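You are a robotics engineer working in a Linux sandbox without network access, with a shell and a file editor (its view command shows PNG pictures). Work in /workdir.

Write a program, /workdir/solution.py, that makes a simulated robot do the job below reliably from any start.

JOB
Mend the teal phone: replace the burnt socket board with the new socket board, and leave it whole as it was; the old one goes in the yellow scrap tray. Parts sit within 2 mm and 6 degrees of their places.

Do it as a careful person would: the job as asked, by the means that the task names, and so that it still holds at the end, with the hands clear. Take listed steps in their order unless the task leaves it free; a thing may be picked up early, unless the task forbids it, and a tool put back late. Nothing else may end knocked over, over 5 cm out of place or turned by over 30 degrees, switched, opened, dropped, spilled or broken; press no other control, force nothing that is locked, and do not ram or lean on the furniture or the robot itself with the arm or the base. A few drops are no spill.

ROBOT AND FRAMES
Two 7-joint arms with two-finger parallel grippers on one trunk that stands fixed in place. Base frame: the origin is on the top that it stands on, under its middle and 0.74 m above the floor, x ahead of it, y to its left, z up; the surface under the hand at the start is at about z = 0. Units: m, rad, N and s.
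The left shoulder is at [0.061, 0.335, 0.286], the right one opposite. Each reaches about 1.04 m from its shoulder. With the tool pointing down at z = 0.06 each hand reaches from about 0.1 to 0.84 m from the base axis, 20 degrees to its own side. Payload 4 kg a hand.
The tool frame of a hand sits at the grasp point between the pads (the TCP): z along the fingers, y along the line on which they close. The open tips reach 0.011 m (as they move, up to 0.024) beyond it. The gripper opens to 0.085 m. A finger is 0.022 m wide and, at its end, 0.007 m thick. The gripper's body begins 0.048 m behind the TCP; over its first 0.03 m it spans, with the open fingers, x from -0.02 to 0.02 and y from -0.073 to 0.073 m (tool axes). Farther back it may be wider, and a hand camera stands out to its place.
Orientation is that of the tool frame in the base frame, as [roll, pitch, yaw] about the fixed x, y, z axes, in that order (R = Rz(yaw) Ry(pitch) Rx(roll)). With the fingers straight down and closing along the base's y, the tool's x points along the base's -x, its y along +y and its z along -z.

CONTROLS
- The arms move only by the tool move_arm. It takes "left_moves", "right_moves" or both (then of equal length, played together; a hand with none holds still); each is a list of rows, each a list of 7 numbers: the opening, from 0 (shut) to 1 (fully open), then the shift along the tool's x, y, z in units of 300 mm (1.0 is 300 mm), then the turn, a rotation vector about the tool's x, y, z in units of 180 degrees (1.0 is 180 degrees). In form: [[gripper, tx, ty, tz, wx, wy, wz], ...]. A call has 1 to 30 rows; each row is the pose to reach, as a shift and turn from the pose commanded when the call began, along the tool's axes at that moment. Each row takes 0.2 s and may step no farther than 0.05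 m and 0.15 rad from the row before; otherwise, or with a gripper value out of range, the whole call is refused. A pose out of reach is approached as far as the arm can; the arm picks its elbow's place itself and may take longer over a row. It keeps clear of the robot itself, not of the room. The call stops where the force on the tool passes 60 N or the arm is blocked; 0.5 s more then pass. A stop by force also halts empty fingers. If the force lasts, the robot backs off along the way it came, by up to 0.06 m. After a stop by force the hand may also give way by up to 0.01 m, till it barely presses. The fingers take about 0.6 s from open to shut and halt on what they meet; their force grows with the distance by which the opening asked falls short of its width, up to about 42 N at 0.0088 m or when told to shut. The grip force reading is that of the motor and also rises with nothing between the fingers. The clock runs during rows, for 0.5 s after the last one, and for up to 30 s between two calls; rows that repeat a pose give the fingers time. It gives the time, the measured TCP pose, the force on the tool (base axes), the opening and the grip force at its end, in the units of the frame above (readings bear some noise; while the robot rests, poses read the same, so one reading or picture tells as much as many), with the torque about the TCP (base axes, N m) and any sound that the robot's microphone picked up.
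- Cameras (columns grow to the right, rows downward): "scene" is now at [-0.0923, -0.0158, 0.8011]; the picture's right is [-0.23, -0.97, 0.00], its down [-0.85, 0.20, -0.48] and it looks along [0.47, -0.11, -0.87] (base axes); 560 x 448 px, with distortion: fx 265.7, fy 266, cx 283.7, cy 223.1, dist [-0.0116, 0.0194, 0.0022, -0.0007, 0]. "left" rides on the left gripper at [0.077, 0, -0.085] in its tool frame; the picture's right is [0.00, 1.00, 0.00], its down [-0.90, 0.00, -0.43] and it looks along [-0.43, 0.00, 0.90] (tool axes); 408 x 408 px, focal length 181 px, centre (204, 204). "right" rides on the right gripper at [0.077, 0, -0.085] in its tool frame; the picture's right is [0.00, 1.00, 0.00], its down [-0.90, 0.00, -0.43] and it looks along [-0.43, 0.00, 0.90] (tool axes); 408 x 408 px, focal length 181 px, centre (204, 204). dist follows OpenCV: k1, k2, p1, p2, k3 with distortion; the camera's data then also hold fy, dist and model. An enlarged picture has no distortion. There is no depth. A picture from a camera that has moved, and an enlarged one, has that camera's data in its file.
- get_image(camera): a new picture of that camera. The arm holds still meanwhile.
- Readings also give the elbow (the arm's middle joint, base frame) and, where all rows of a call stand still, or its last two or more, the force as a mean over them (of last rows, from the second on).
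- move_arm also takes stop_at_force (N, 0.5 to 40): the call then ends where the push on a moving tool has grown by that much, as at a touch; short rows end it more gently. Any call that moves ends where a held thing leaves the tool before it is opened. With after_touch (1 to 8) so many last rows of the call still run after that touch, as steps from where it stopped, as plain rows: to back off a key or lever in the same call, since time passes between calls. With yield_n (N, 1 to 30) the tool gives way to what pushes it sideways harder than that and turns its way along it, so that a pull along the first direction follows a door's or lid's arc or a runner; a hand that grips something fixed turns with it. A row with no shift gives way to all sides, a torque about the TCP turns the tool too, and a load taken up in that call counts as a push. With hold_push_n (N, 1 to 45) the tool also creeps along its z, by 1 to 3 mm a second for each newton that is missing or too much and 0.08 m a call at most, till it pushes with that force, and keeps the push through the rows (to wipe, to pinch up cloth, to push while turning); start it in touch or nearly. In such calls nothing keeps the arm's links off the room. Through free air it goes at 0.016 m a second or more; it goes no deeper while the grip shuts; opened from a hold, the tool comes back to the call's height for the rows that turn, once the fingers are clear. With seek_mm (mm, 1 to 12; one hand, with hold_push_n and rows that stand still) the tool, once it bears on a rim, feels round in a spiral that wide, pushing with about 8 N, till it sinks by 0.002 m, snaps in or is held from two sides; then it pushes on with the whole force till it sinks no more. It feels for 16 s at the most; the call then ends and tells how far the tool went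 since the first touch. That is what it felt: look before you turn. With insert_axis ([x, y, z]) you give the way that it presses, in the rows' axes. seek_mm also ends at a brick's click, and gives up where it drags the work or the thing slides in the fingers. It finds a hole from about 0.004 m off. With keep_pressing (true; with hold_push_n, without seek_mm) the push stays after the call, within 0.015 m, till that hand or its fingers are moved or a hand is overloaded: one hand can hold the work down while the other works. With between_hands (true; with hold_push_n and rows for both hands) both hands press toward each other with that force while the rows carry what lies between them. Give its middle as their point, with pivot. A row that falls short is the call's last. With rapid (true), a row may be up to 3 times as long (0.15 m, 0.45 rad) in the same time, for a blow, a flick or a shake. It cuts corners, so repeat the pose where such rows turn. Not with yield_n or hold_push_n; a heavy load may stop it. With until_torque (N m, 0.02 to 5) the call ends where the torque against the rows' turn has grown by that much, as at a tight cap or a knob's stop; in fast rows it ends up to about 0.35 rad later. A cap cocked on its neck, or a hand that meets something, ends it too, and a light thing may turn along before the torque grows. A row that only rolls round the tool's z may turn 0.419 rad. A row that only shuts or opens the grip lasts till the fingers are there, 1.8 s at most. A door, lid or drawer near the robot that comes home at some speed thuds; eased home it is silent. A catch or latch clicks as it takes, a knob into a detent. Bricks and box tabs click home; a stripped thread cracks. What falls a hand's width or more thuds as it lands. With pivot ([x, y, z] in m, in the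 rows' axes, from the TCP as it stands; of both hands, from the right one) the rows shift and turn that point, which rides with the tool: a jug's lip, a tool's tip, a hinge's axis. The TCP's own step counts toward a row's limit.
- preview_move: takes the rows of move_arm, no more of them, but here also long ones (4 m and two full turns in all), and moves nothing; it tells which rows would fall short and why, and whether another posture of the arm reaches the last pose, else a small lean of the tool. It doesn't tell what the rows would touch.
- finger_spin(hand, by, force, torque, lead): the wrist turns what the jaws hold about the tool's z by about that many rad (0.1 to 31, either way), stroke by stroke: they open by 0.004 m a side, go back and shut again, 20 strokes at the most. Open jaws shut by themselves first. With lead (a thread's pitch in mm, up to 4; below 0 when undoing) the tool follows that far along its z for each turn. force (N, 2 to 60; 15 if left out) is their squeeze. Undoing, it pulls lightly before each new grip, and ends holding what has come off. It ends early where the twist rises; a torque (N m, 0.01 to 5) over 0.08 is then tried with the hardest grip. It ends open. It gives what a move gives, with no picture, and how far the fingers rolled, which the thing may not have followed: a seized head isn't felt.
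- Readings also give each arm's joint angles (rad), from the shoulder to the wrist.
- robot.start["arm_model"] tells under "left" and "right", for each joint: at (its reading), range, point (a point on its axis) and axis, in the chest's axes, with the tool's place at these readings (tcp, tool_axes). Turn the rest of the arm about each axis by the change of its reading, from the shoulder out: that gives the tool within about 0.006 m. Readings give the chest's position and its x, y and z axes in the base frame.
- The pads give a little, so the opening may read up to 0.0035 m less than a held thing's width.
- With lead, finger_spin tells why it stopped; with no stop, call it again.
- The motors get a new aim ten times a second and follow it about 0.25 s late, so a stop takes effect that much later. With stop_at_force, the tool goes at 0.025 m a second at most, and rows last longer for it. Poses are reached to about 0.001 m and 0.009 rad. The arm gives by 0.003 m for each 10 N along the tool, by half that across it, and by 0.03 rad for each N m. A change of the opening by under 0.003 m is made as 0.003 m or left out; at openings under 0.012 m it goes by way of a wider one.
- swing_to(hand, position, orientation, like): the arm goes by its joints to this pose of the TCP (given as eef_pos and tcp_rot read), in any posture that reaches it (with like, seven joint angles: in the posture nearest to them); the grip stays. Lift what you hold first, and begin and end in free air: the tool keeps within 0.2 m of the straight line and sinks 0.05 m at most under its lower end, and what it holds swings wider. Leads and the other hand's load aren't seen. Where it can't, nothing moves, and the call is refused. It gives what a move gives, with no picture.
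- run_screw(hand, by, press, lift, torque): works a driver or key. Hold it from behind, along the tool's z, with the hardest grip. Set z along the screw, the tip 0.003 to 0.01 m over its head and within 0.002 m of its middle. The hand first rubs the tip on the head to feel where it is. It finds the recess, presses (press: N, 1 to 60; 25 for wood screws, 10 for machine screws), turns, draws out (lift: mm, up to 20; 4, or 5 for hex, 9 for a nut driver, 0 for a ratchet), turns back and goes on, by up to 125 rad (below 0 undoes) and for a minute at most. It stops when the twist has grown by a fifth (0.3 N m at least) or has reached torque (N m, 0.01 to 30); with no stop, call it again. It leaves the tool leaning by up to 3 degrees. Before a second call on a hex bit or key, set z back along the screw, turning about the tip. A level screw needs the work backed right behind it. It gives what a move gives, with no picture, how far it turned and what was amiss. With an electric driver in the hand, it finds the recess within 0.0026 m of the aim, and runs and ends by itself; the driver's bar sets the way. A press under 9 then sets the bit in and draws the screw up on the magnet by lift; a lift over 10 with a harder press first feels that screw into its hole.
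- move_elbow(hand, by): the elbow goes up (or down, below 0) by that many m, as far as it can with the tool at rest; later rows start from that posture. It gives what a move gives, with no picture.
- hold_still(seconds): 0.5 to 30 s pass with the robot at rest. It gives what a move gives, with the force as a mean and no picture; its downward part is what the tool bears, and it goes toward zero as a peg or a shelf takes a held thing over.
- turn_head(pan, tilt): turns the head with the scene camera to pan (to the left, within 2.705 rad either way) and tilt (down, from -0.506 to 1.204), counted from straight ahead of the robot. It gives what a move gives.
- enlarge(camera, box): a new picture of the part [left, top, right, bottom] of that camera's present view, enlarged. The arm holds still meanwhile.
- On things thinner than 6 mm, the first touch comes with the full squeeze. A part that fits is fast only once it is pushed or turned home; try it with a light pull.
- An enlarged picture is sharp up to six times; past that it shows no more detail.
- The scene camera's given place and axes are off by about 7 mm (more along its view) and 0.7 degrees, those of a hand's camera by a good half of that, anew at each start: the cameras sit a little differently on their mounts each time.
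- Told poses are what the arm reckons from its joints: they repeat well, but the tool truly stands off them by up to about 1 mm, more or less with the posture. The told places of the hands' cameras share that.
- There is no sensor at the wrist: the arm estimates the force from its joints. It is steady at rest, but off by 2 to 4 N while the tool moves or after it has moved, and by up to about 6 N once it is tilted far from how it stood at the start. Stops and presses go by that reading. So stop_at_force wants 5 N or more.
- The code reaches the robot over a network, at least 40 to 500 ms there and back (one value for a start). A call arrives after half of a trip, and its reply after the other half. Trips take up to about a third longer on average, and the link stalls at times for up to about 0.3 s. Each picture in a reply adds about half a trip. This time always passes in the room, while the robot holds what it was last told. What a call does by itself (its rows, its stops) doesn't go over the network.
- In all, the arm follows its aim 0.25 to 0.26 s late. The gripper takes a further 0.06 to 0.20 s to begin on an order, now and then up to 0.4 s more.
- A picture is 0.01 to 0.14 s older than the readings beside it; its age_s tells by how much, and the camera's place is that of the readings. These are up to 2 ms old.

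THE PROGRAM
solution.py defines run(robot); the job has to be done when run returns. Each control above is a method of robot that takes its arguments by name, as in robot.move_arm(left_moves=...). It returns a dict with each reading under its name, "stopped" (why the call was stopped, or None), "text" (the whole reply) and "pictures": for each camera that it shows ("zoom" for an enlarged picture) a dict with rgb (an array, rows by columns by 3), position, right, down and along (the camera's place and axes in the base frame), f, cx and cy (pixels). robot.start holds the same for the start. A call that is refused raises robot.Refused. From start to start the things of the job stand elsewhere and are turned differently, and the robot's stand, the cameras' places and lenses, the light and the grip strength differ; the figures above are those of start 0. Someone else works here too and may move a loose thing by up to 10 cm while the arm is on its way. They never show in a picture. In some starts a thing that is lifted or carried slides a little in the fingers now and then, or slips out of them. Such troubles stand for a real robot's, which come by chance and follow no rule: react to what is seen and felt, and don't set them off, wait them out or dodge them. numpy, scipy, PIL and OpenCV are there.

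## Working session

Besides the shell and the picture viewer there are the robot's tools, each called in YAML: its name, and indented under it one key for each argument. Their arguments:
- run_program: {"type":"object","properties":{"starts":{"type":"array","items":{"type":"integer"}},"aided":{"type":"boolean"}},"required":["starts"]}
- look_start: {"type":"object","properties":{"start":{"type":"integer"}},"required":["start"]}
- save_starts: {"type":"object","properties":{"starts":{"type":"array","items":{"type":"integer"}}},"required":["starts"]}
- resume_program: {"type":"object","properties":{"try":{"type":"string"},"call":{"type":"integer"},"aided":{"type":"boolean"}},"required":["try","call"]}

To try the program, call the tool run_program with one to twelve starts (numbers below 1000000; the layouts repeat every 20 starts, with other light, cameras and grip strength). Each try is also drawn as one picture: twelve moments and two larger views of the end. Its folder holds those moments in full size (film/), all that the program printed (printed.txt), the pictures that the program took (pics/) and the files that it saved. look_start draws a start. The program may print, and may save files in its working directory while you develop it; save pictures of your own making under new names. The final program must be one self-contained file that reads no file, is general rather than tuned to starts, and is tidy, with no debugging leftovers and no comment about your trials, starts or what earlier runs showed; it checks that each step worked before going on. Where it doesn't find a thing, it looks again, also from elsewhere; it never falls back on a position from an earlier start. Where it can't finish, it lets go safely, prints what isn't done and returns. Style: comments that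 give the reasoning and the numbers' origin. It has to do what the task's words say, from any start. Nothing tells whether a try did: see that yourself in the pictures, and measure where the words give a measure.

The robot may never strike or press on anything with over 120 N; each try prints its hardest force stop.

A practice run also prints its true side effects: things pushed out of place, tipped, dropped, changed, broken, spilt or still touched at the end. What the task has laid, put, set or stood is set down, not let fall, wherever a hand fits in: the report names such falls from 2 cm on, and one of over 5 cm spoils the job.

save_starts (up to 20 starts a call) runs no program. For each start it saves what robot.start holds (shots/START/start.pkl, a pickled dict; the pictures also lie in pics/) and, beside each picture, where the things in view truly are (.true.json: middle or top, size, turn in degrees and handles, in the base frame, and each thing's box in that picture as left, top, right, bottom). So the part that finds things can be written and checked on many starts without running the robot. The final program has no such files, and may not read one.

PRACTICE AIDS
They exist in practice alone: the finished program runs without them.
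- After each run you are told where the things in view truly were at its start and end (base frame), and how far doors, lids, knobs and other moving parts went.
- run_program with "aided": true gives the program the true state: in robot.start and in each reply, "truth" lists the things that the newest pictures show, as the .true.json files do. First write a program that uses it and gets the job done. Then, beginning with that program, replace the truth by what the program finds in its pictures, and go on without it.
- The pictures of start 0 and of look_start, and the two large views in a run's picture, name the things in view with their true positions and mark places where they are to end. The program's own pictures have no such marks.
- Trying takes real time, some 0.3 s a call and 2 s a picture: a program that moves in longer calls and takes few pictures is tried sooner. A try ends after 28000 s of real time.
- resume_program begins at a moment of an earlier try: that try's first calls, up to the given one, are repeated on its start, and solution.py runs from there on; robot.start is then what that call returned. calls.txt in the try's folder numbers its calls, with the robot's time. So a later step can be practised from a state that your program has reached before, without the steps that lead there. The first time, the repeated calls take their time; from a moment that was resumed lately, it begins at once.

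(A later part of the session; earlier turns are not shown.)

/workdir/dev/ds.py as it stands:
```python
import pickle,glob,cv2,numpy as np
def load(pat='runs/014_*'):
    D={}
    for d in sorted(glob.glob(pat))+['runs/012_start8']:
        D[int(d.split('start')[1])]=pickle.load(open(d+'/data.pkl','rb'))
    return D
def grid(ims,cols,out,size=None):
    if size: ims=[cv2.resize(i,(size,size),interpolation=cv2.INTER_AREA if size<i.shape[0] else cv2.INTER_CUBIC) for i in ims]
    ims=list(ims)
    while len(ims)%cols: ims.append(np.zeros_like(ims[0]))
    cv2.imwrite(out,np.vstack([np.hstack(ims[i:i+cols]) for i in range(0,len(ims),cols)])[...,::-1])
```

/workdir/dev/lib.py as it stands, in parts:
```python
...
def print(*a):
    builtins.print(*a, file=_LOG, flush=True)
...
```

View /workdir/pics/m.png

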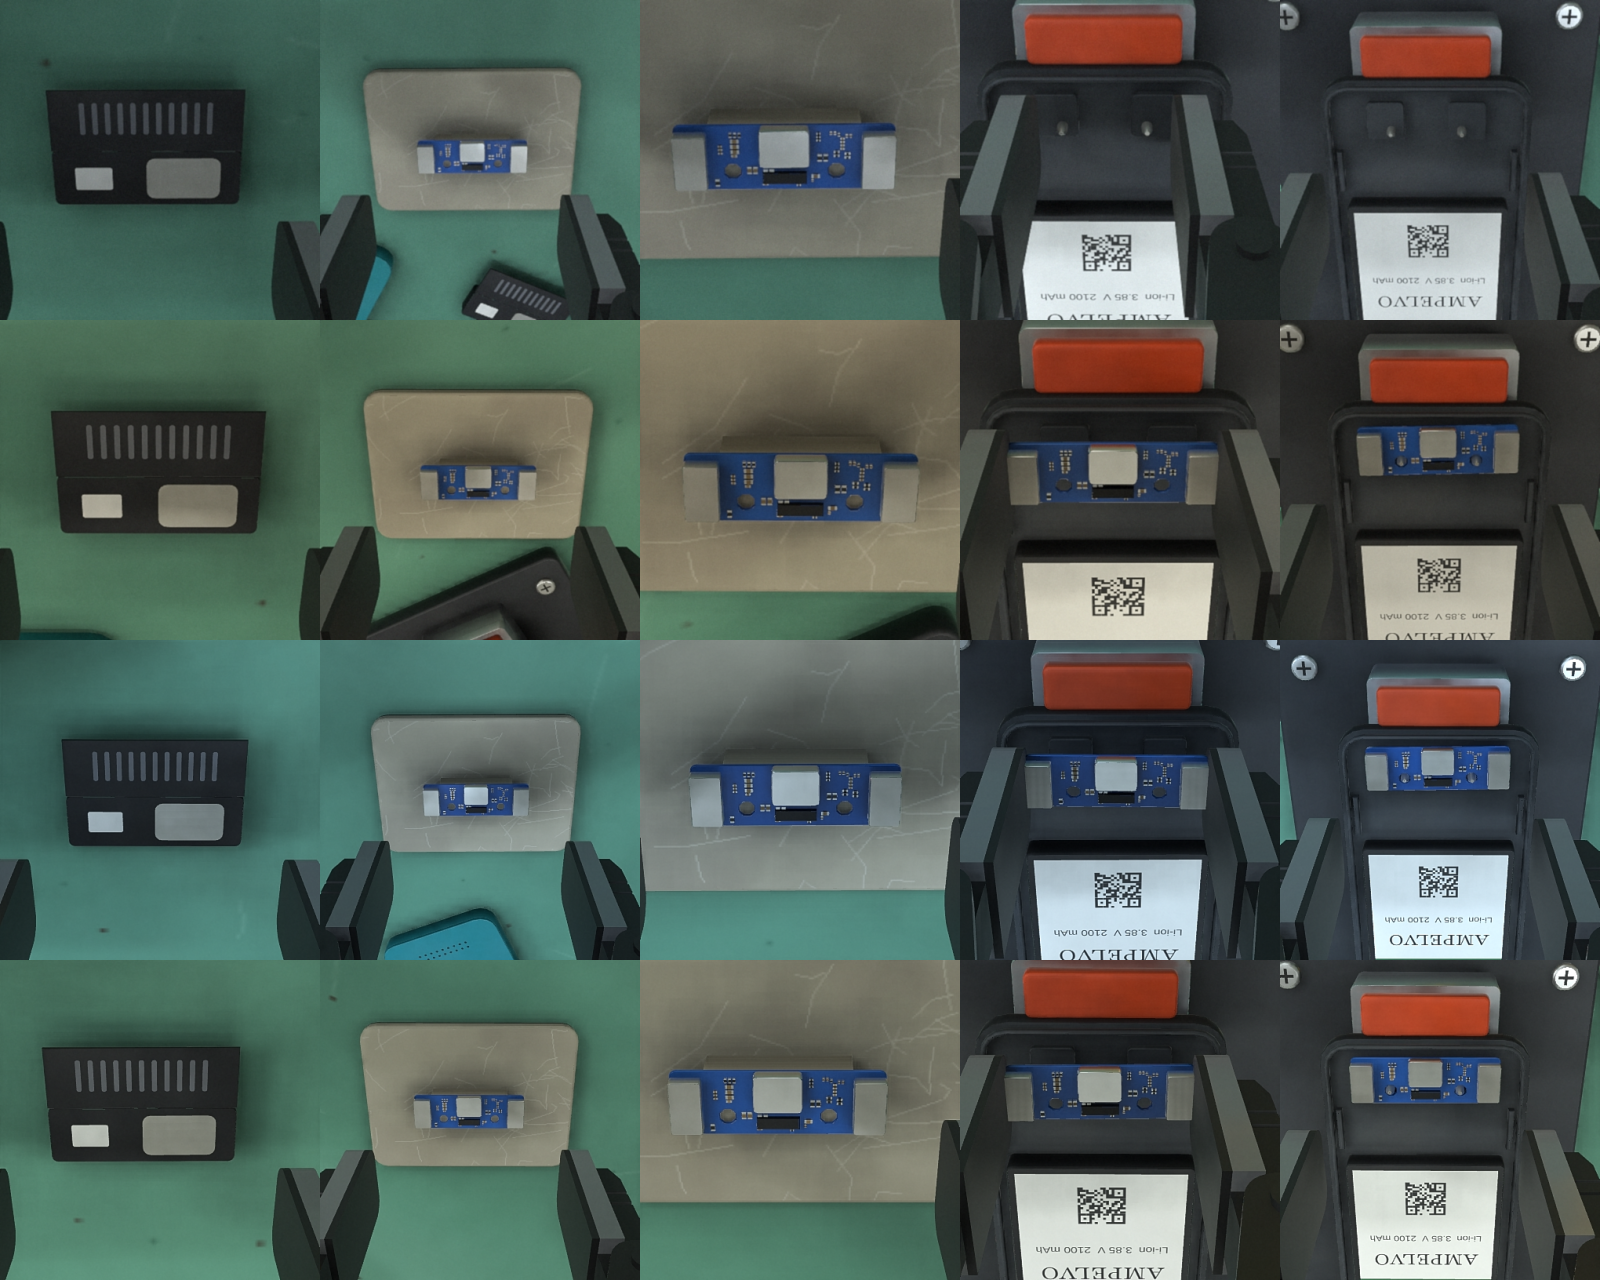

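```bash
cd /workdir; PYTHONPATH=dev:$PYTHONPATH python3 -c "
from ds import *
D=load()
ims=[e['pic']['rgb'] for s in (2,7) for e in D[s] if e['tag'] in ('fingers',)]
grid([np.clip(i*1.6,0,255).astype(np.uint8) for i in ims],4,'pics/m.png',408)
print([(e['w'],e['pic']['f']) for e in D[2] if e['tag']=='fingers'])"
```

```text
[(0.0724, 435.0), (0.0583, 499.6), (0.0405, 616.2), (0.0205, 840.3)]
```

View /workdir/pics/m.png

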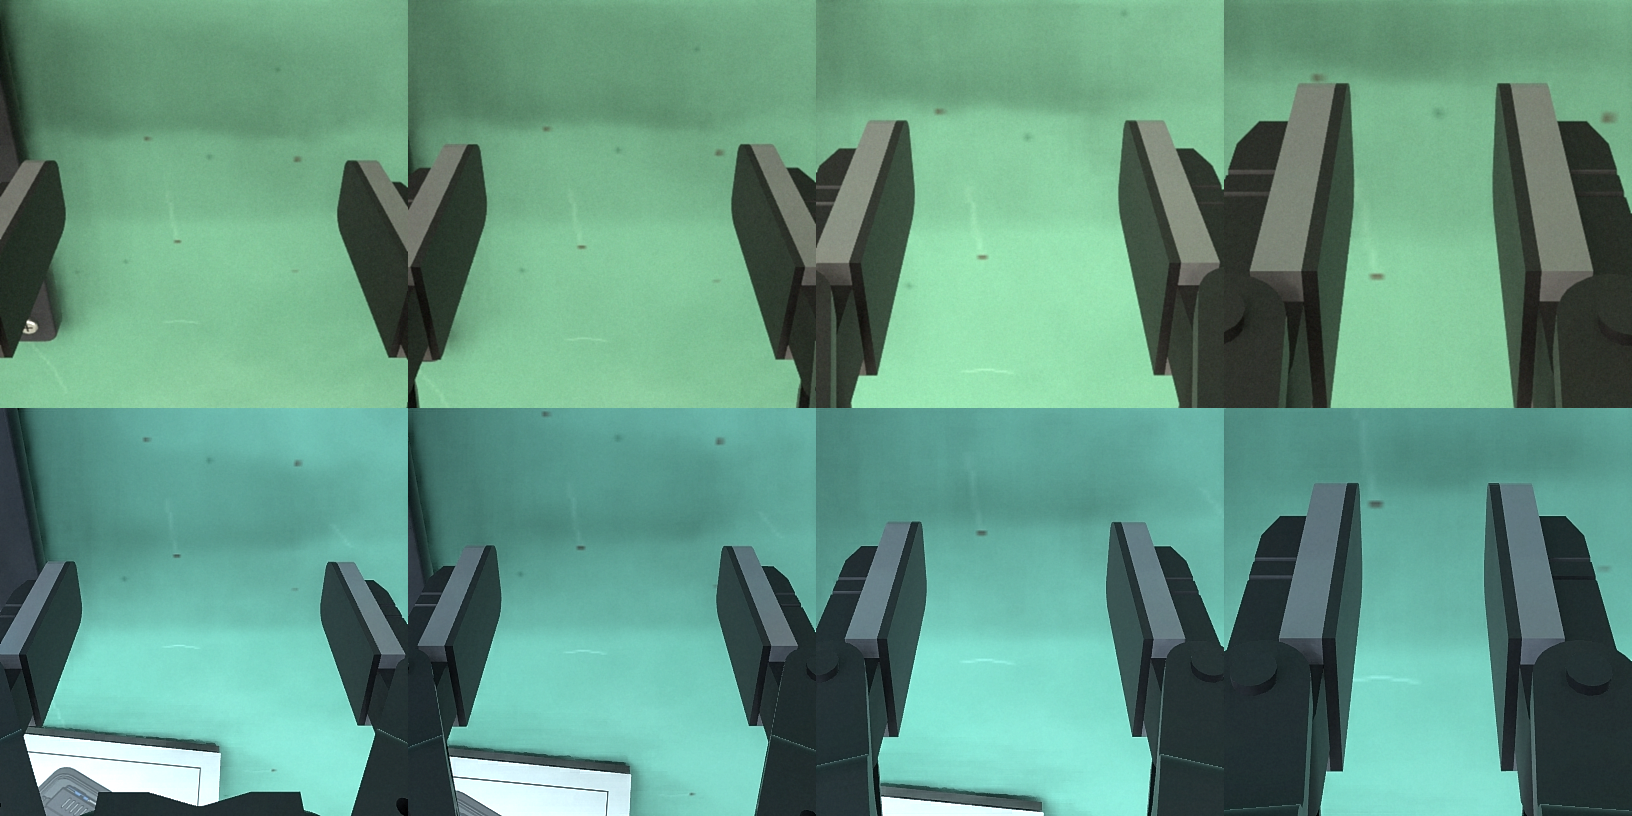

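```bash
cd /workdir; export PYTHONPATH=dev:$PYTHONPATH; python3 -c "
from ds import *
from scipy.spatial.transform import Rotation as Rot
np.set_printoptions(precision=3,suppress=True)
D=load()
for s in D:
    X=np.array([np.r_[e['R'].T@(e['pic']['position']-e['p'])*1000, np.degrees(Rot.from_matrix(e['R'].T@np.array([e['pic'][k] for k in ('right','down','along')]).T).as_euler('xyz'))] for e in D[s]])
    print(s,X.mean(0),X.std(0))
"
```

```text
0 [ 76.166  -0.061 -84.889 -25.387  -0.051  89.995] [0.233 0.225 0.171 0.04  0.075 0.032]
1 [ 76.269  -0.615 -84.97  -25.465   0.159  89.987] [0.301 0.198 0.27  0.067 0.047 0.05 ]
10 [ 76.424   0.686 -85.033 -25.414   0.049  89.985] [0.257 0.266 0.231 0.069 0.079 0.026]
16 [ 76.499   0.456 -84.903 -25.566  -0.018  89.993] [0.254 0.275 0.221 0.052 0.07  0.05 ]
19 [ 77.123  -0.579 -85.026 -25.465   0.07   89.982] [0.235 0.29  0.282 0.042 0.1   0.073]
2 [ 77.614   0.307 -84.913 -25.49    0.048  89.971] [0.316 0.264 0.212 0.071 0.092 0.039]
4 [ 76.761   0.512 -85.01  -25.532   0.061  90.005] [0.215 0.167 0.143 0.037 0.052 0.036]
7 [ 76.742  -0.616 -84.92  -25.527   0.016  90.038] [0.241 0.263 0.248 0.059 0.095 0.045]
9 [ 77.266  -0.755 -85.003 -25.432  -0.003  90.08 ] [0.186 0.254 0.215 0.038 0.066 0.038]
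8 [ 77.519   0.055 -84.955 -25.395   0.134  89.984] [0.222 0.151 0.159 0.037 0.043 0.034]
```

```bash
cd /workdir; ls; ls dev runs shots | head -100; cat dev/lib.py; cat dev/ds.py
```

```text
dev
pics
runs
shots
solution.py
start0
dev:
c1.py
ds.py
k2.py
kin.py
lib.py
mont.py
show.sh
t1.py
t10.py
t2.py
t3.py
t4.py
t5.py
t6.py
t7.py
t8.py
t9.py

runs:
002_start0
003_start0
004_start0
005_start0
006_start0
007_start0
008_start0
009_start0
010_start0
011_start0
012_start1
012_start2
012_start4
012_start8
013_start1
013_start2
014_start0
014_start1
014_start10
014_start16
014_start19
014_start2
014_start4
014_start7
014_start9

shots:
0
1
10
11
12
13
14
15
16
17
18
19
2
3
4
5
6
7
8
9
import numpy as np, cv2, pickle
from scipy.spatial.transform import Rotation as Rot
np.set_printoptions(precision=4, suppress=True, linewidth=200)

def down(yaw=0.0, lean=0.0):
    """fingers down; yaw = direction of the tool's x in base; lean about the tool's y"""
    R = Rot.from_euler('xyz', [np.pi, 0, yaw]).as_matrix()
    return R @ Rot.from_rotvec([0, lean, 0]).as_matrix()

class Arm:
    def __init__(s, robot, hand):
        s.robot, s.hand = robot, hand
        s.take(robot.start); s.p, s.R = s.mp.copy(), s.mR.copy()
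        s.grip = min(1.0, s.width/0.085)
    def take(s, r):
        h = s.hand
        s.r = r
        s.mp = np.array(r[h+'_eef_pos'], float)
        s.mR = Rot.from_euler('xyz', r[h+'_tcp_rot']).as_matrix()
        s.force = np.array(r[h+'_force'], float)
        s.torque = np.array(r[h+'_wrist_torque'], float)
        s.width = r[h+'_grip_width']
        s.gf = r[h+'_gripper_force']
        s.q = r[h+'_joint angles']
    def show(s, tag=''):
        print(f"[{tag}] t={s.r['time']} {s.hand} p={s.mp} err={(s.mp-s.p)*1000} rpy={Rot.from_matrix(s.mR).as_euler('xyz')} F={s.force} T={s.torque} w={s.width} gf={s.gf} stop={(s.r['stopped'] or '')[:50]}")
    def row(s, p, R, g):
        return [float(g)] + list(map(float, s.R.T@(p-s.p)/0.3)) + list(map(float, Rot.from_matrix(s.R.T@R).as_rotvec()/np.pi))
    def go(s, p=None, R=None, grip=None, step=0.04, hold=0, **kw):
        p = s.p.copy() if p is None else np.array(p, float)
        R = s.R.copy() if R is None else R
        g = s.grip if grip is None else grip
        rv = Rot.from_matrix(s.R.T@R).as_rotvec()
        n = max(1, int(np.ceil(max(np.linalg.norm(p-s.p)/step, np.linalg.norm(rv)/0.14))))
        p0, R0 = s.p.copy(), s.R.copy()
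        poses = [(p0+(p-p0)*k/n, R0@Rot.from_rotvec(rv*k/n).as_matrix()) for k in range(1, n+1)] + [(p, R)]*hold
        for i in range(0, len(poses), 30):
            part = poses[i:i+30]
            r = s.robot.move_arm(**{s.hand+'_moves': [s.row(a, b, g) for a, b in part]}, **kw)
            s.take(r); s.grip = g
            short = [l for l in r['text'].split('\n') if 'out of reach' in l or 'short' in l]
            if short: print('   SHORT', short)
            if r['stopped'] or short:
                s.p, s.R = s.mp.copy(), s.mR.copy()
                return r
            s.p, s.R = part[-1]
        return r
    def extra(s):
        for l in s.r['text'].split('\n'):
            if not l.startswith(('left_','right_','chest','head pan','time')): print('   |', l)
    def swing(s, p, R, like=None):
        kw = {} if like is None else {'like': list(like)}
        r = s.robot.swing_to(hand=s.hand, position=list(map(float, p)), orientation=list(map(float, Rot.from_matrix(R).as_euler('xyz'))), **kw)
        s.take(r); s.p, s.R = np.array(p, float), R.copy()
        return r

def project(pic, P):
    d = np.asarray(P, float) - pic['position']
    z = d@pic['along']
    return np.stack([pic['cx']+pic['f']*(d@pic['right'])/z, pic['cy']+pic['f']*(d@pic['down'])/z], -1)

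def zoom_at(robot, cam, pic, P, half):
    u, v = project(pic, P)
    h, w = pic['rgb'].shape[:2]
    u = min(max(u, half), w-half); v = min(max(v, half), h-half)
    return robot.enlarge(camera=cam, box=[int(u-half), int(v-half), int(u+half), int(v+half)])['pictures']['zoom']

CAM_P = np.array([0.077, 0, -0.085]); CAM_A = np.array([-0.43, 0, 0.903])
def look_pose(P, R, dist):
    """TCP position at which the hand camera has P on its axis at dist"""
    return np.asarray(P) - R@CAM_A*dist - R@CAM_P
def snap(robot, hand):
    return robot.get_image(camera=hand)['pictures'][hand]
def truth(r, keys=('socket','phone','speaker','tray','parts')):
    for t in r.get('truth', []):
        if any(k in t['name'] for k in keys) and 'centre' in t:
            print('   truth', {k:v for k,v in t.items() if k!='box'})
import builtins
_LOG = open('log.txt', 'w')
def print(*a):
    builtins.print(*a, file=_LOG, flush=True)
def truth(r, keys=('socket','phone','speaker')):
    for t in r.get('truth', []):
        if any(k in t['name'] for k in keys) and 'centre' in t:
            print('   truth', t['name'], t['centre'], t['yaw'], t['tilt'], t['foot_top_z'])
def _extra(s):
    for l in s.r['text'].split('\n'):
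        if not l.startswith(('left','right','chest','head pan','time','stopped in row')): print('   |', l)
Arm.extra = _extra
def _show(s, tag=''):
    heard=[l for l in s.r['text'].split('\n') if not l.startswith(('left','right','chest','head pan','time','stopped in row'))]
    print(f"[{tag}] p={np.round(s.mp*1000,1)} e={np.round((s.mp-s.p)*1000,1)} F={s.force} T={s.torque} w={s.width*1000:.1f} gf={s.gf} {'STOP' if s.r['stopped'] else ''} {heard or ''}")
Arm.show=_show
import pickle,glob,cv2,numpy as np
def load(pat='runs/014_*'):
    D={}
    for d in sorted(glob.glob(pat))+['runs/012_start8']:
        D[int(d.split('start')[1])]=pickle.load(open(d+'/data.pkl','rb'))
    return D
def grid(ims,cols,out,size=None):
    if size: ims=[cv2.resize(i,(size,size),interpolation=cv2.INTER_AREA if size<i.shape[0] else cv2.INTER_CUBIC) for i in ims]
    ims=list(ims)
    while len(ims)%cols: ims.append(np.zeros_like(ims[0]))
    cv2.imwrite(out,np.vstack([np.hstack(ims[i:i+cols]) for i in range(0,len(ims),cols)])[...,::-1])
```

```bash
cd /workdir; cat dev/c1.py; cat dev/mont.py; cat dev/show.sh
```

```text
def things(r, T):
    for t in r.get('truth', []):
        if 'centre' in t: T[t['name'] if t['name'] not in ('leaflet','orange dust cap') else t['name']+str(round(t['centre'][1],1))+str(round(t['centre'][0],2))]=t
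def box_pts(t):
    a=np.radians(t['yaw']); sx,sy=t['size'][:2]
    g=np.stack(np.meshgrid(np.linspace(-.5,.5,int(sx/.01)+2)*sx,np.linspace(-.5,.5,int(sy/.01)+2)*sy),-1).reshape(-1,2)
    return g@np.array([[np.cos(a),np.sin(a)],[-np.sin(a),np.cos(a)]])+t['centre'][:2]
def park(obst, half, near):
    best=None
    for x in np.arange(0.17,0.42,0.01):
        for y in np.arange(-0.35,0.17,0.01):
            if np.hypot(x-0.06,y+0.335)<0.27: continue
            d=np.maximum(np.abs(obst-[x,y])-half,0); c=np.hypot(*d.T).min()
            s=min(c,0.02)-0.03*np.hypot(x-near[0],y-near[1])
            if best is None or s>best[0]: best=(s,np.array([x,y,0]),c)
    print('park',best); return best[1]
def zoom(robot,A,P,halfm):
    pos=A.mp+A.mR@CAM_P
    pic=dict(position=pos,right=A.mR@[0,1,0],down=A.mR@[-.903,0,-.429],along=A.mR@[-.429,0,.903],f=robot.start['pictures']['right']['f'],cx=204,cy=204,rgb=np.zeros((408,408)))
    half=max(34,min(204,int(halfm*pic['f']/((P-pos)@pic['along']))))
    u, v = project(pic, P); u=int(min(max(u,half),408-half)); v=int(min(max(v,half),408-half))
    return robot.enlarge(camera='right', box=[u-half,v-half,u+half,v+half])
DATA=[]
def keep(tag,A,r):
    A.take(A.r); p=list(r['pictures'].values())[0]
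    DATA.append(dict(tag=tag,pic=p,p=A.mp,R=A.mR,w=A.width,truth=r.get('truth')))
    pickle.dump(DATA,open('data.pkl','wb'))
def run(robot):
    L, A = Arm(robot,'left'), Arm(robot,'right')
    T={}; things(robot.start,T)
    L.go([L.p[0]-0.03,L.p[1],0.35]); L.go([0.35,0.40,0.35])
    A.go([A.p[0]-0.03,A.p[1],0.35]); A.swing([0.33,-0.15,0.35], down(np.pi), like=[-0.6,0.38,-1.6,1.66,0.38,1.5,2.1]); A.go([0.29,-0.06,0.27], down(np.pi)); A.show('over')
    r=robot.get_image(camera='right'); things(r,T); keep('over',A,r)
    for b in ([20,0,220,200],[188,0,388,200]):
        r=robot.enlarge(camera='right',box=b); keep('overz',A,r)
    ph=np.array(T['teal phone back']['centre']); ph[2]=0
    T['holder']=dict(centre=ph,size=[0.09,0.19],yaw=90)
    obst=np.vstack([box_pts(t) for t in T.values()])
    B=park(obst,[0.065,0.045],ph)
    obst=np.vstack([obst,box_pts(dict(centre=B,size=[0.06,0.125],yaw=90))])
    S=park(obst,[0.02,0.037],ph-[0.04,0,0])
    A.go(B+[-0.02,0,0.12]); A.go(B+[-0.02,0,0.05])
    for w in (0.072,0.058,0.04,0.02):
        A.go(grip=w/0.085,hold=2); A.show('fing')
        keep('fingers',A,zoom(robot,A,A.mp-[0,0,0.005],w/2+0.018))
    A.go(B+[-0.02,0,0.08],grip=0.072/0.085)
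    A.go(ph+[0,0,0.08]); keep('back_seat',A,zoom(robot,A,ph+[-0.008,0,0.035],0.075))
    A.go(ph+[0,0,0.048],step=0.01); A.go(grip=0.045/0.085); A.show('grip back')
    for k in range(8):
        A.go(A.p+[0,0,0.0015]); A.show('pull')
        if A.mp[2]>0.052: break
    A.go(ph+[0,0,0.066]); keep('back_hand',A,zoom(robot,A,ph+[-0.008,0,0.05],0.075))
    A.go(B+[0,0,0.066]); A.show('carry'); A.go(B+[0,0,0.026]); A.go(B+[0,0,0.015], step=0.002, stop_at_force=6); A.show('down')
    A.go(grip=0.07/0.085); A.go(B+[0,0,0.05]); keep('back_mat',A,zoom(robot,A,B+[-0.008,0,0.008],0.075))
    A.go(B+[0,0,0.08], grip=0.054/0.085)
    sp=ph+[-0.0405,0,0]
    A.go(sp+[0.01,0,0.08]); keep('spk_seat',A,zoom(robot,A,sp+[0,0,0.033],0.05))
    A.go(sp+[0,0,0.06]); A.go(sp+[0,0,0.0513],step=0.003); A.go(grip=0.034/0.085); A.show('grip spk')
    for k in range(8):
        A.go(A.p+[0,0,0.0015]); A.show('pull')
        if A.mp[2]>0.055: break
    A.go(sp+[0,0,0.066]); keep('spk_hand',A,zoom(robot,A,sp+[0,0,0.045],0.04))
    A.go(S+[0,0,0.066]); A.show('carry'); A.go(S+[0,0,0.03]); A.go(S+[0,0,0.018], step=0.002, stop_at_force=6); A.show('down')
    A.go(grip=0.056/0.085); A.go(S+[0.01,0,0.05]); keep('spk_mat',A,zoom(robot,A,S+[0,0,0.006],0.04))
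    A.go(S+[0,0,0.08], grip=0.048/0.085)
    bp=ph+[-0.051,0,0]
    A.go(bp+[0.01,0,0.075]); keep('burnt_seat',A,zoom(robot,A,bp+[0.01,0,0.031],0.045))
    A.go(bp+[0,0,0.06]); A.go(bp+[0,0,0.0517],step=0.003); A.go(grip=0.028/0.085); A.show('grip burnt')
    A.go(bp+[0,0,0.066],step=0.005); keep('burnt_hand',A,zoom(robot,A,bp+[0,0,0.045],0.035))
    tr=np.array(T['yellow scrap tray']['centre']); tr[2]=0
    d=np.hypot(tr[0]-0.061,tr[1]+0.335); Rt=down(np.pi)
    if d<0.255: Rt=down(np.arctan2(-0.335-tr[1],0.061-tr[0]), np.arcsin((0.265-d)/0.31))
    A.go(tr+[0,0,0.066],Rt); A.show('carry'); keep('tray',A,robot.get_image(camera='right'))
    A.go([A.p[0],A.p[1],0.034]); A.go([A.p[0],A.p[1],0.02], step=0.002, stop_at_force=6); A.show('down')
    A.go(grip=0.048/0.085); A.go([A.p[0],A.p[1],0.075]); keep('burnt_tray',A,zoom(robot,A,np.array([A.p[0],A.p[1],0.006]),0.05))
    A.go(bp+[0.01,0,0.075],down(np.pi)); keep('empty',A,zoom(robot,A,bp+[0.01,0,0.031],0.045))
    t=T['new socket board']; nb=np.array(t['centre']); nb[2]=0; R=down(np.pi+np.radians(t['yaw']+90))
    A.go(nb+[0,0,0.075],R,grip=0.052/0.085); A.show('over new'); r=zoom(robot,A,nb+[0,0,0.015],0.06); keep('new_far',A,r); things(r,T)
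    t=T['new socket board']; nb=np.array(t['centre']); nb[2]=0; R=down(np.pi+np.radians(t['yaw']+90))
    A.go(nb+[0,0,0.055],R); A.show('over new'); keep('new_near',A,zoom(robot,A,nb+[0,0,0.015],0.03))
    A.go(nb+[0,0,0.0355],step=0.004); A.go(grip=0.028/0.085); A.show('grip new')
    A.go(nb+[0,0,0.066],step=0.01); A.go(bp+[0,0,0.066],down(np.pi)); A.show('carry')
    A.go(bp+[0,0,0.060]); keep('new_hand',A,zoom(robot,A,bp+[0.005,0,0.038],0.035))
    A.go(bp+[0,0,0.050],step=0.002); A.show('insert')
    A.go([A.p[0],A.p[1],A.mp[2]]); A.go(grip=0.047/0.085)
    A.go(bp+[0.01,0,0.075]); keep('new_seat',A,zoom(robot,A,bp+[0.01,0,0.031],0.045))
import sys,cv2,numpy as np,os
out=sys.argv[1]; cols=int(sys.argv[2]); size=int(sys.argv[3]); fs=sys.argv[4:]
ims=[]
for f in fs:
    im=cv2.imread(f); h,w=im.shape[:2]; s=size/max(h,w)
    im=cv2.resize(im,None,fx=s,fy=s,interpolation=cv2.INTER_CUBIC if s>1 else cv2.INTER_AREA)
    c=np.zeros((size,size,3),np.uint8); c[:im.shape[0],:im.shape[1]]=im[:size,:size]
    p=f.split('/'); cv2.putText(c,(p[1] if len(p)>2 else '')+' '+p[-1][:-4],(3,14),0,0.45,(0,255,255),1)
    ims.append(c)
while len(ims)%cols: ims.append(np.zeros_like(ims[0]))
cv2.imwrite(out,np.vstack([np.hstack(ims[i:i+cols]) for i in range(0,len(ims),cols)]))
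d=$(ls -d runs/* | tail -1); echo $d; cat $d/log.txt | cut -c1-200; python3 dev/mont.py pics/m.png ${1:-4} ${2:-420} $(ls $d/pics/*.png | grep -v /000_)
```

```bash
cd /workdir; export PYTHONPATH=dev:$PYTHONPATH; cat > dev/v0.py <<'E'
from ds import *
D=load()
for s in (1,):
    print([d['tag'] for d in D[s]])
    grid([d['pic']['rgb'] for d in D[s]],5,'pics/m.png',380)
print({k:(type(v)) for k,v in D[1][0]['pic'].items()})
for t in D[1][0]['truth']: print(t)
E
python3 dev/v0.py
```

```text
['over', 'overz', 'overz', 'fingers', 'fingers', 'fingers', 'fingers', 'back_seat', 'back_hand', 'back_mat', 'spk_seat', 'spk_hand', 'spk_mat', 'burnt_seat', 'burnt_hand', 'tray', 'burnt_tray', 'empty', 'new_far', 'new_near', 'new_hand', 'new_seat']
{'position': <class 'numpy.ndarray'>, 'right': <class 'numpy.ndarray'>, 'down': <class 'numpy.ndarray'>, 'along': <class 'numpy.ndarray'>, 'f': <class 'float'>, 'cx': <class 'float'>, 'cy': <class 'float'>, 'age_s': <class 'float'>, 'rgb': <class 'numpy.ndarray'>}
{'name': 'new socket board', 'centre': [0.223, 0.094, 0.015], 'size': [0.04, 0.014, 0.003], 'yaw': -119.0, 'tilt': 0, 'foot_top_z': [0.013, 0.016]}
{'name': 'teal phone back', 'centre': [0.274, -0.04, 0.031], 'size': [0.058, 0.124, 0.008], 'yaw': -90.0, 'tilt': 0, 'foot_top_z': [0.027, 0.035]}
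{'name': 'yellow scrap tray', 'top': [0.153, -0.177, 0.004], 'size': [0.1, 0.08], 'yaw': -110.0}
{'name': 'leaflet', 'centre': [0.488, -0.149, 0.133], 'size': [0.42, 0.193, 0.265], 'yaw': -87.0, 'tilt': 0, 'foot_top_z': [0.0, 0.265]}
{'name': 'small parts board', 'centre': [0.223, 0.094, 0.007], 'size': [0.08, 0.06, 0.013], 'yaw': -119.0, 'tilt': 0, 'foot_top_z': [0.0, 0.013]}
{'name': 'purple round cell', 'centre': [0.304, 0.369, 0.037], 'size': [0.018, 0.018, 0.065], 'yaw': -90.0, 'tilt': 0, 'foot_top_z': [0.004, 0.069]}
{'name': 'yellow scrap tray', 'centre': [0.153, -0.177, 0.011], 'size': [0.11, 0.09, 0.022], 'yaw': -110.0, 'tilt': 0, 'foot_top_z': [0.0, 0.022]}
{'name': 'purple round cell', 'centre': [0.304, 0.337, 0.037], 'size': [0.018, 0.018, 0.065], 'yaw': -90.0, 'tilt': 0, 'foot_top_z': [0.004, 0.069]}
{'name': 'blue metal sleeve', 'centre': [0.381, 0.285, 0.043], 'size': [0.113, 0.029, 0.086], 'yaw': -90.0, 'tilt': 0, 'foot_top_z': [0.0, 0.086]}
{'name': 'purple round cell', 'centre': [0.304, 0.305, 0.037], 'size': [0.018, 0.018, 0.065], 'yaw': -90.0, 'tilt': 0, 'foot_top_z': [0.004, 0.069]}
{'name': 'purple round cell', 'centre': [0.304, 0.273, 0.037], 'size': [0.018, 0.018, 0.065], 'yaw': -90.0, 'tilt': 0, 'foot_top_z': [0.004, 0.069]}
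{'name': 'leaflet', 'centre': [0.548, 0.5, 0.133], 'size': [0.42, 0.193, 0.265], 'yaw': -90.0, 'tilt': 0, 'foot_top_z': [0.0, 0.265]}
{'name': 'purple round cell', 'centre': [0.304, 0.241, 0.037], 'size': [0.018, 0.018, 0.065], 'yaw': -90.0, 'tilt': 0, 'foot_top_z': [0.004, 0.069]}
{'name': 'black cell holder', 'centre': [0.304, 0.305, 0.008], 'size': [0.168, 0.044, 0.016], 'yaw': -90.0, 'tilt': 0, 'foot_top_z': [0.0, 0.016]}
{'name': 'white cell spacer', 'centre': [0.234, 0.325, 0.011], 'size': [0.106, 0.022, 0.022], 'yaw': -90.0, 'tilt': 0, 'foot_top_z': [0.0, 0.022]}
{'name': 'steel assembly stand', 'centre': [0.264, 0.5, 0.009], 'size': [0.15, 0.08, 0.018], 'yaw': -90.0, 'tilt': 0, 'foot_top_z': [0.0, 0.018]}
```

View /workdir/pics/m.png

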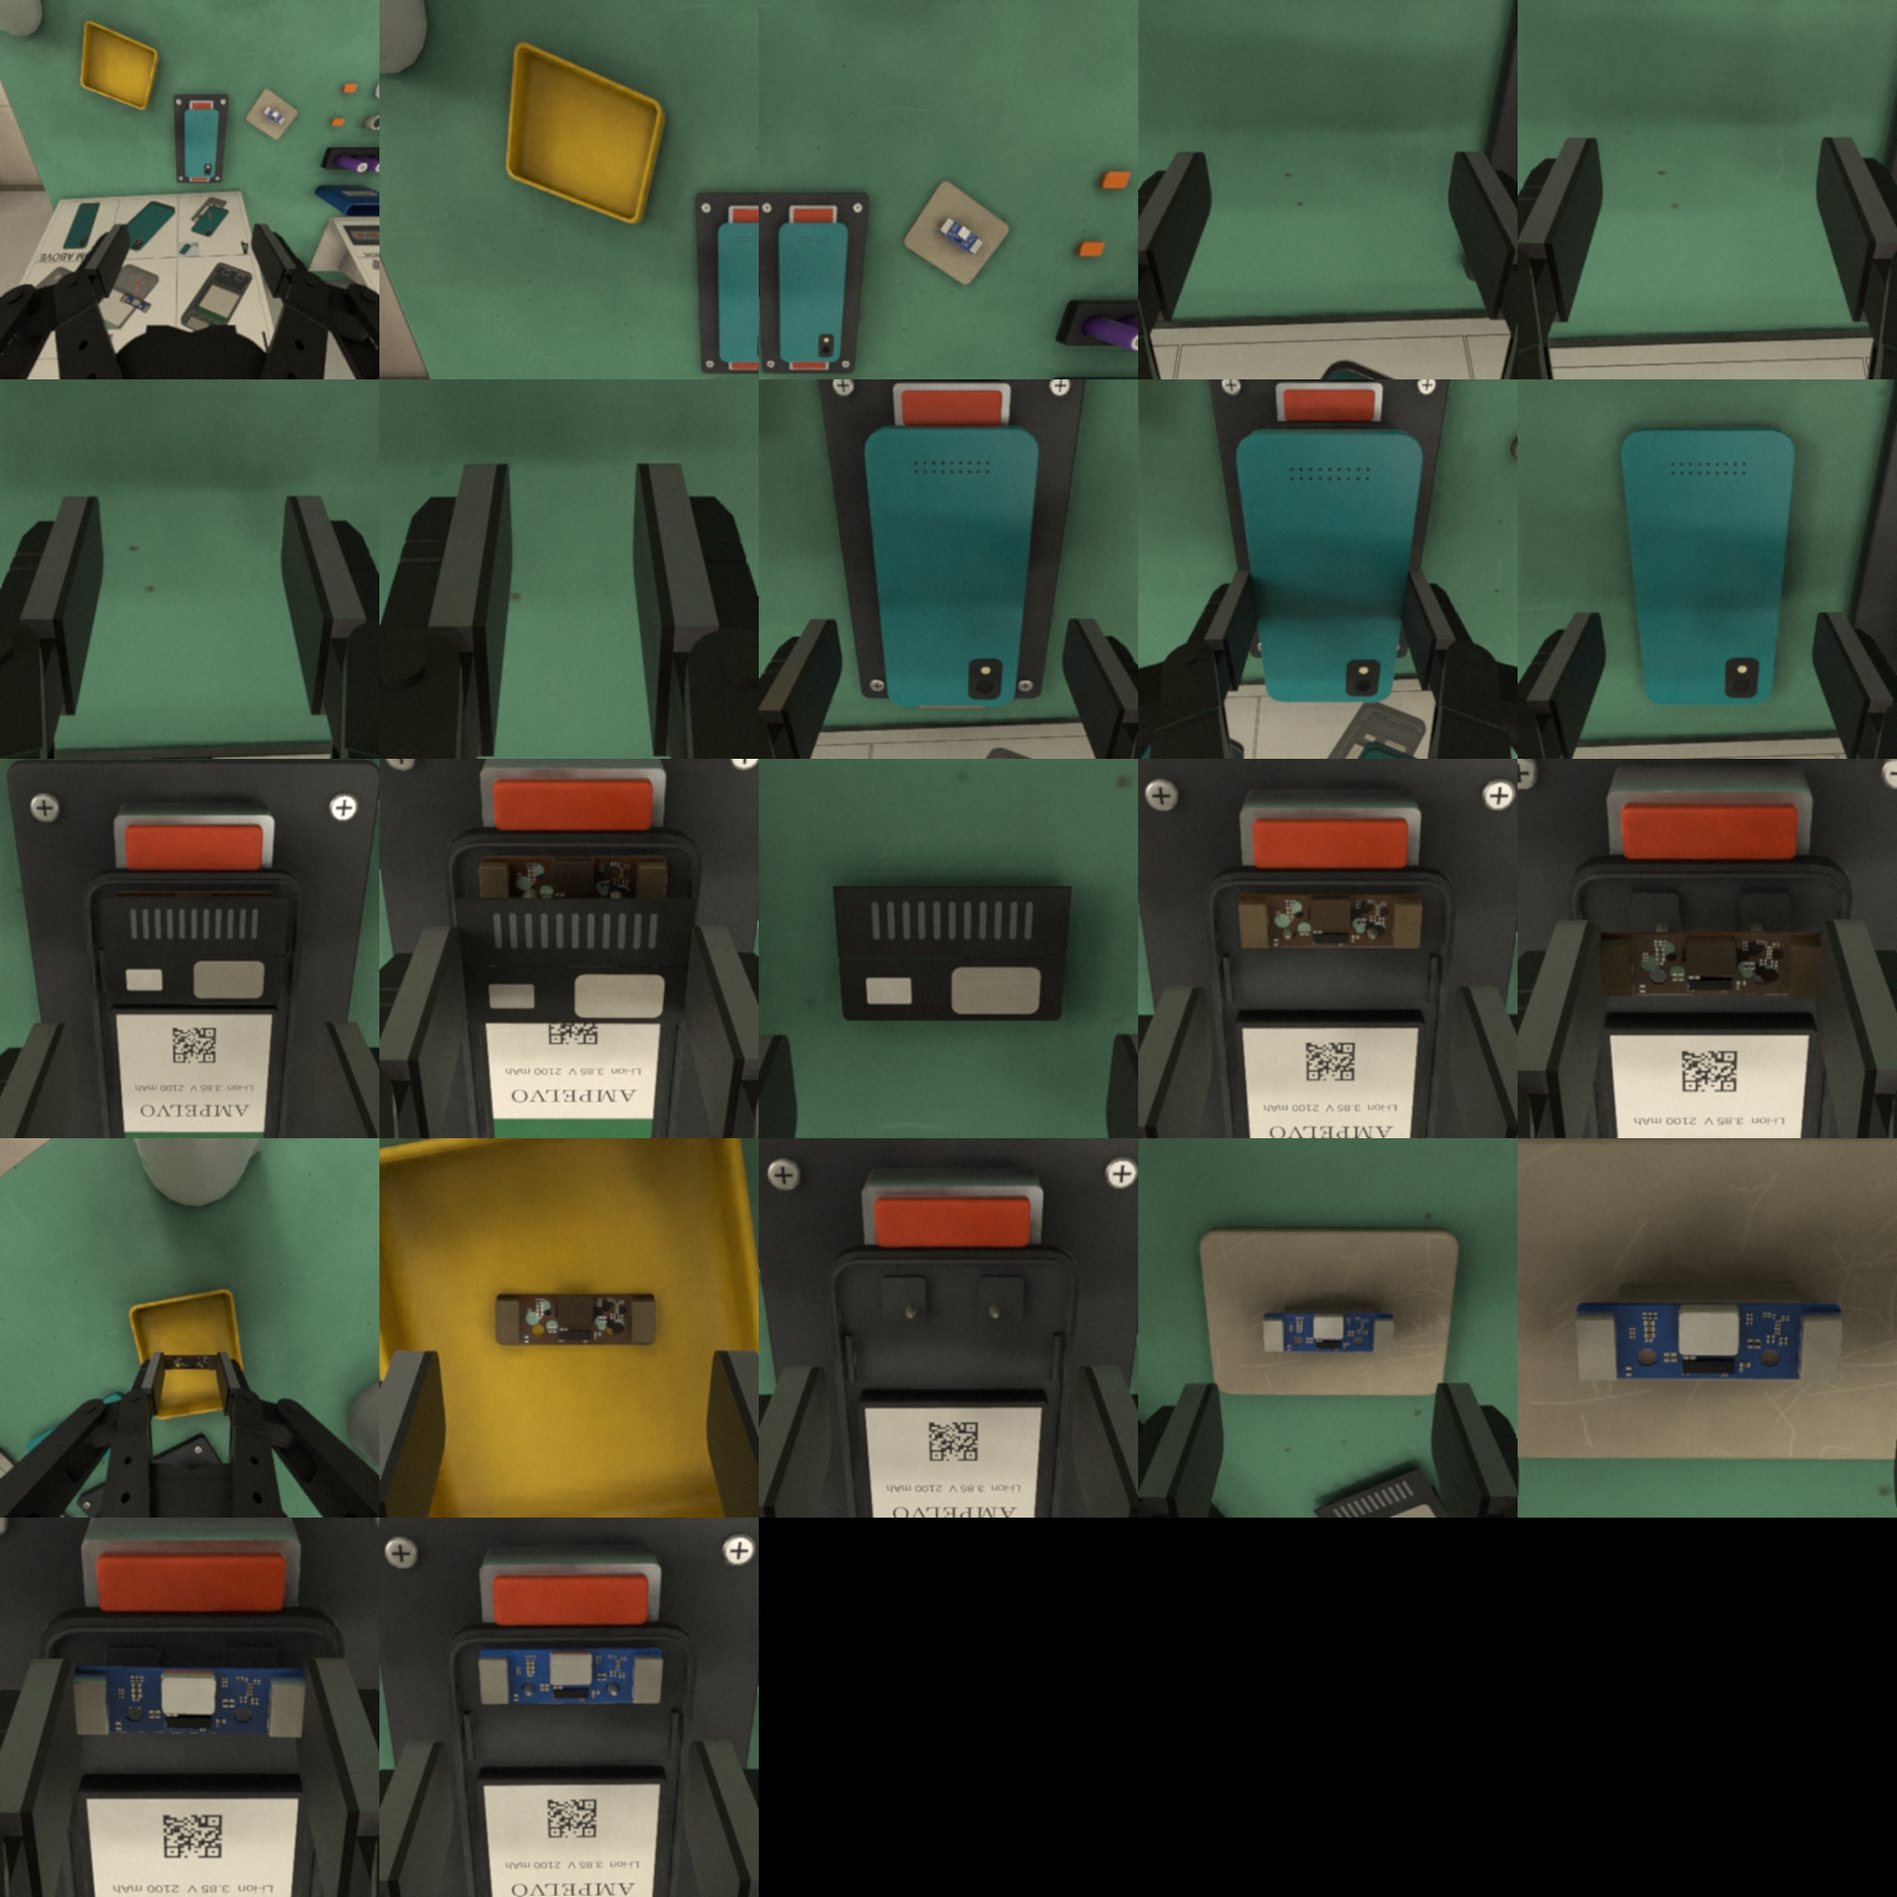

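```bash
cd /workdir; export PYTHONPATH=dev:$PYTHONPATH; cat > dev/v0.py <<'E'
from ds import *
import sys
D=load()
ims=[]
for tag in sys.argv[1:]:
    for s in D:
        ims.append([d['pic']['rgb'] for d in D[s] if d['tag']==tag][-1])
grid(ims,10,'pics/m.png',200)
print(list(D))
E
python3 dev/v0.py over back_seat back_hand spk_seat spk_hand spk_mat burnt_seat new_far new_hand new_seat
```

```text
[0, 1, 10, 16, 19, 2, 4, 7, 9, 8]
```

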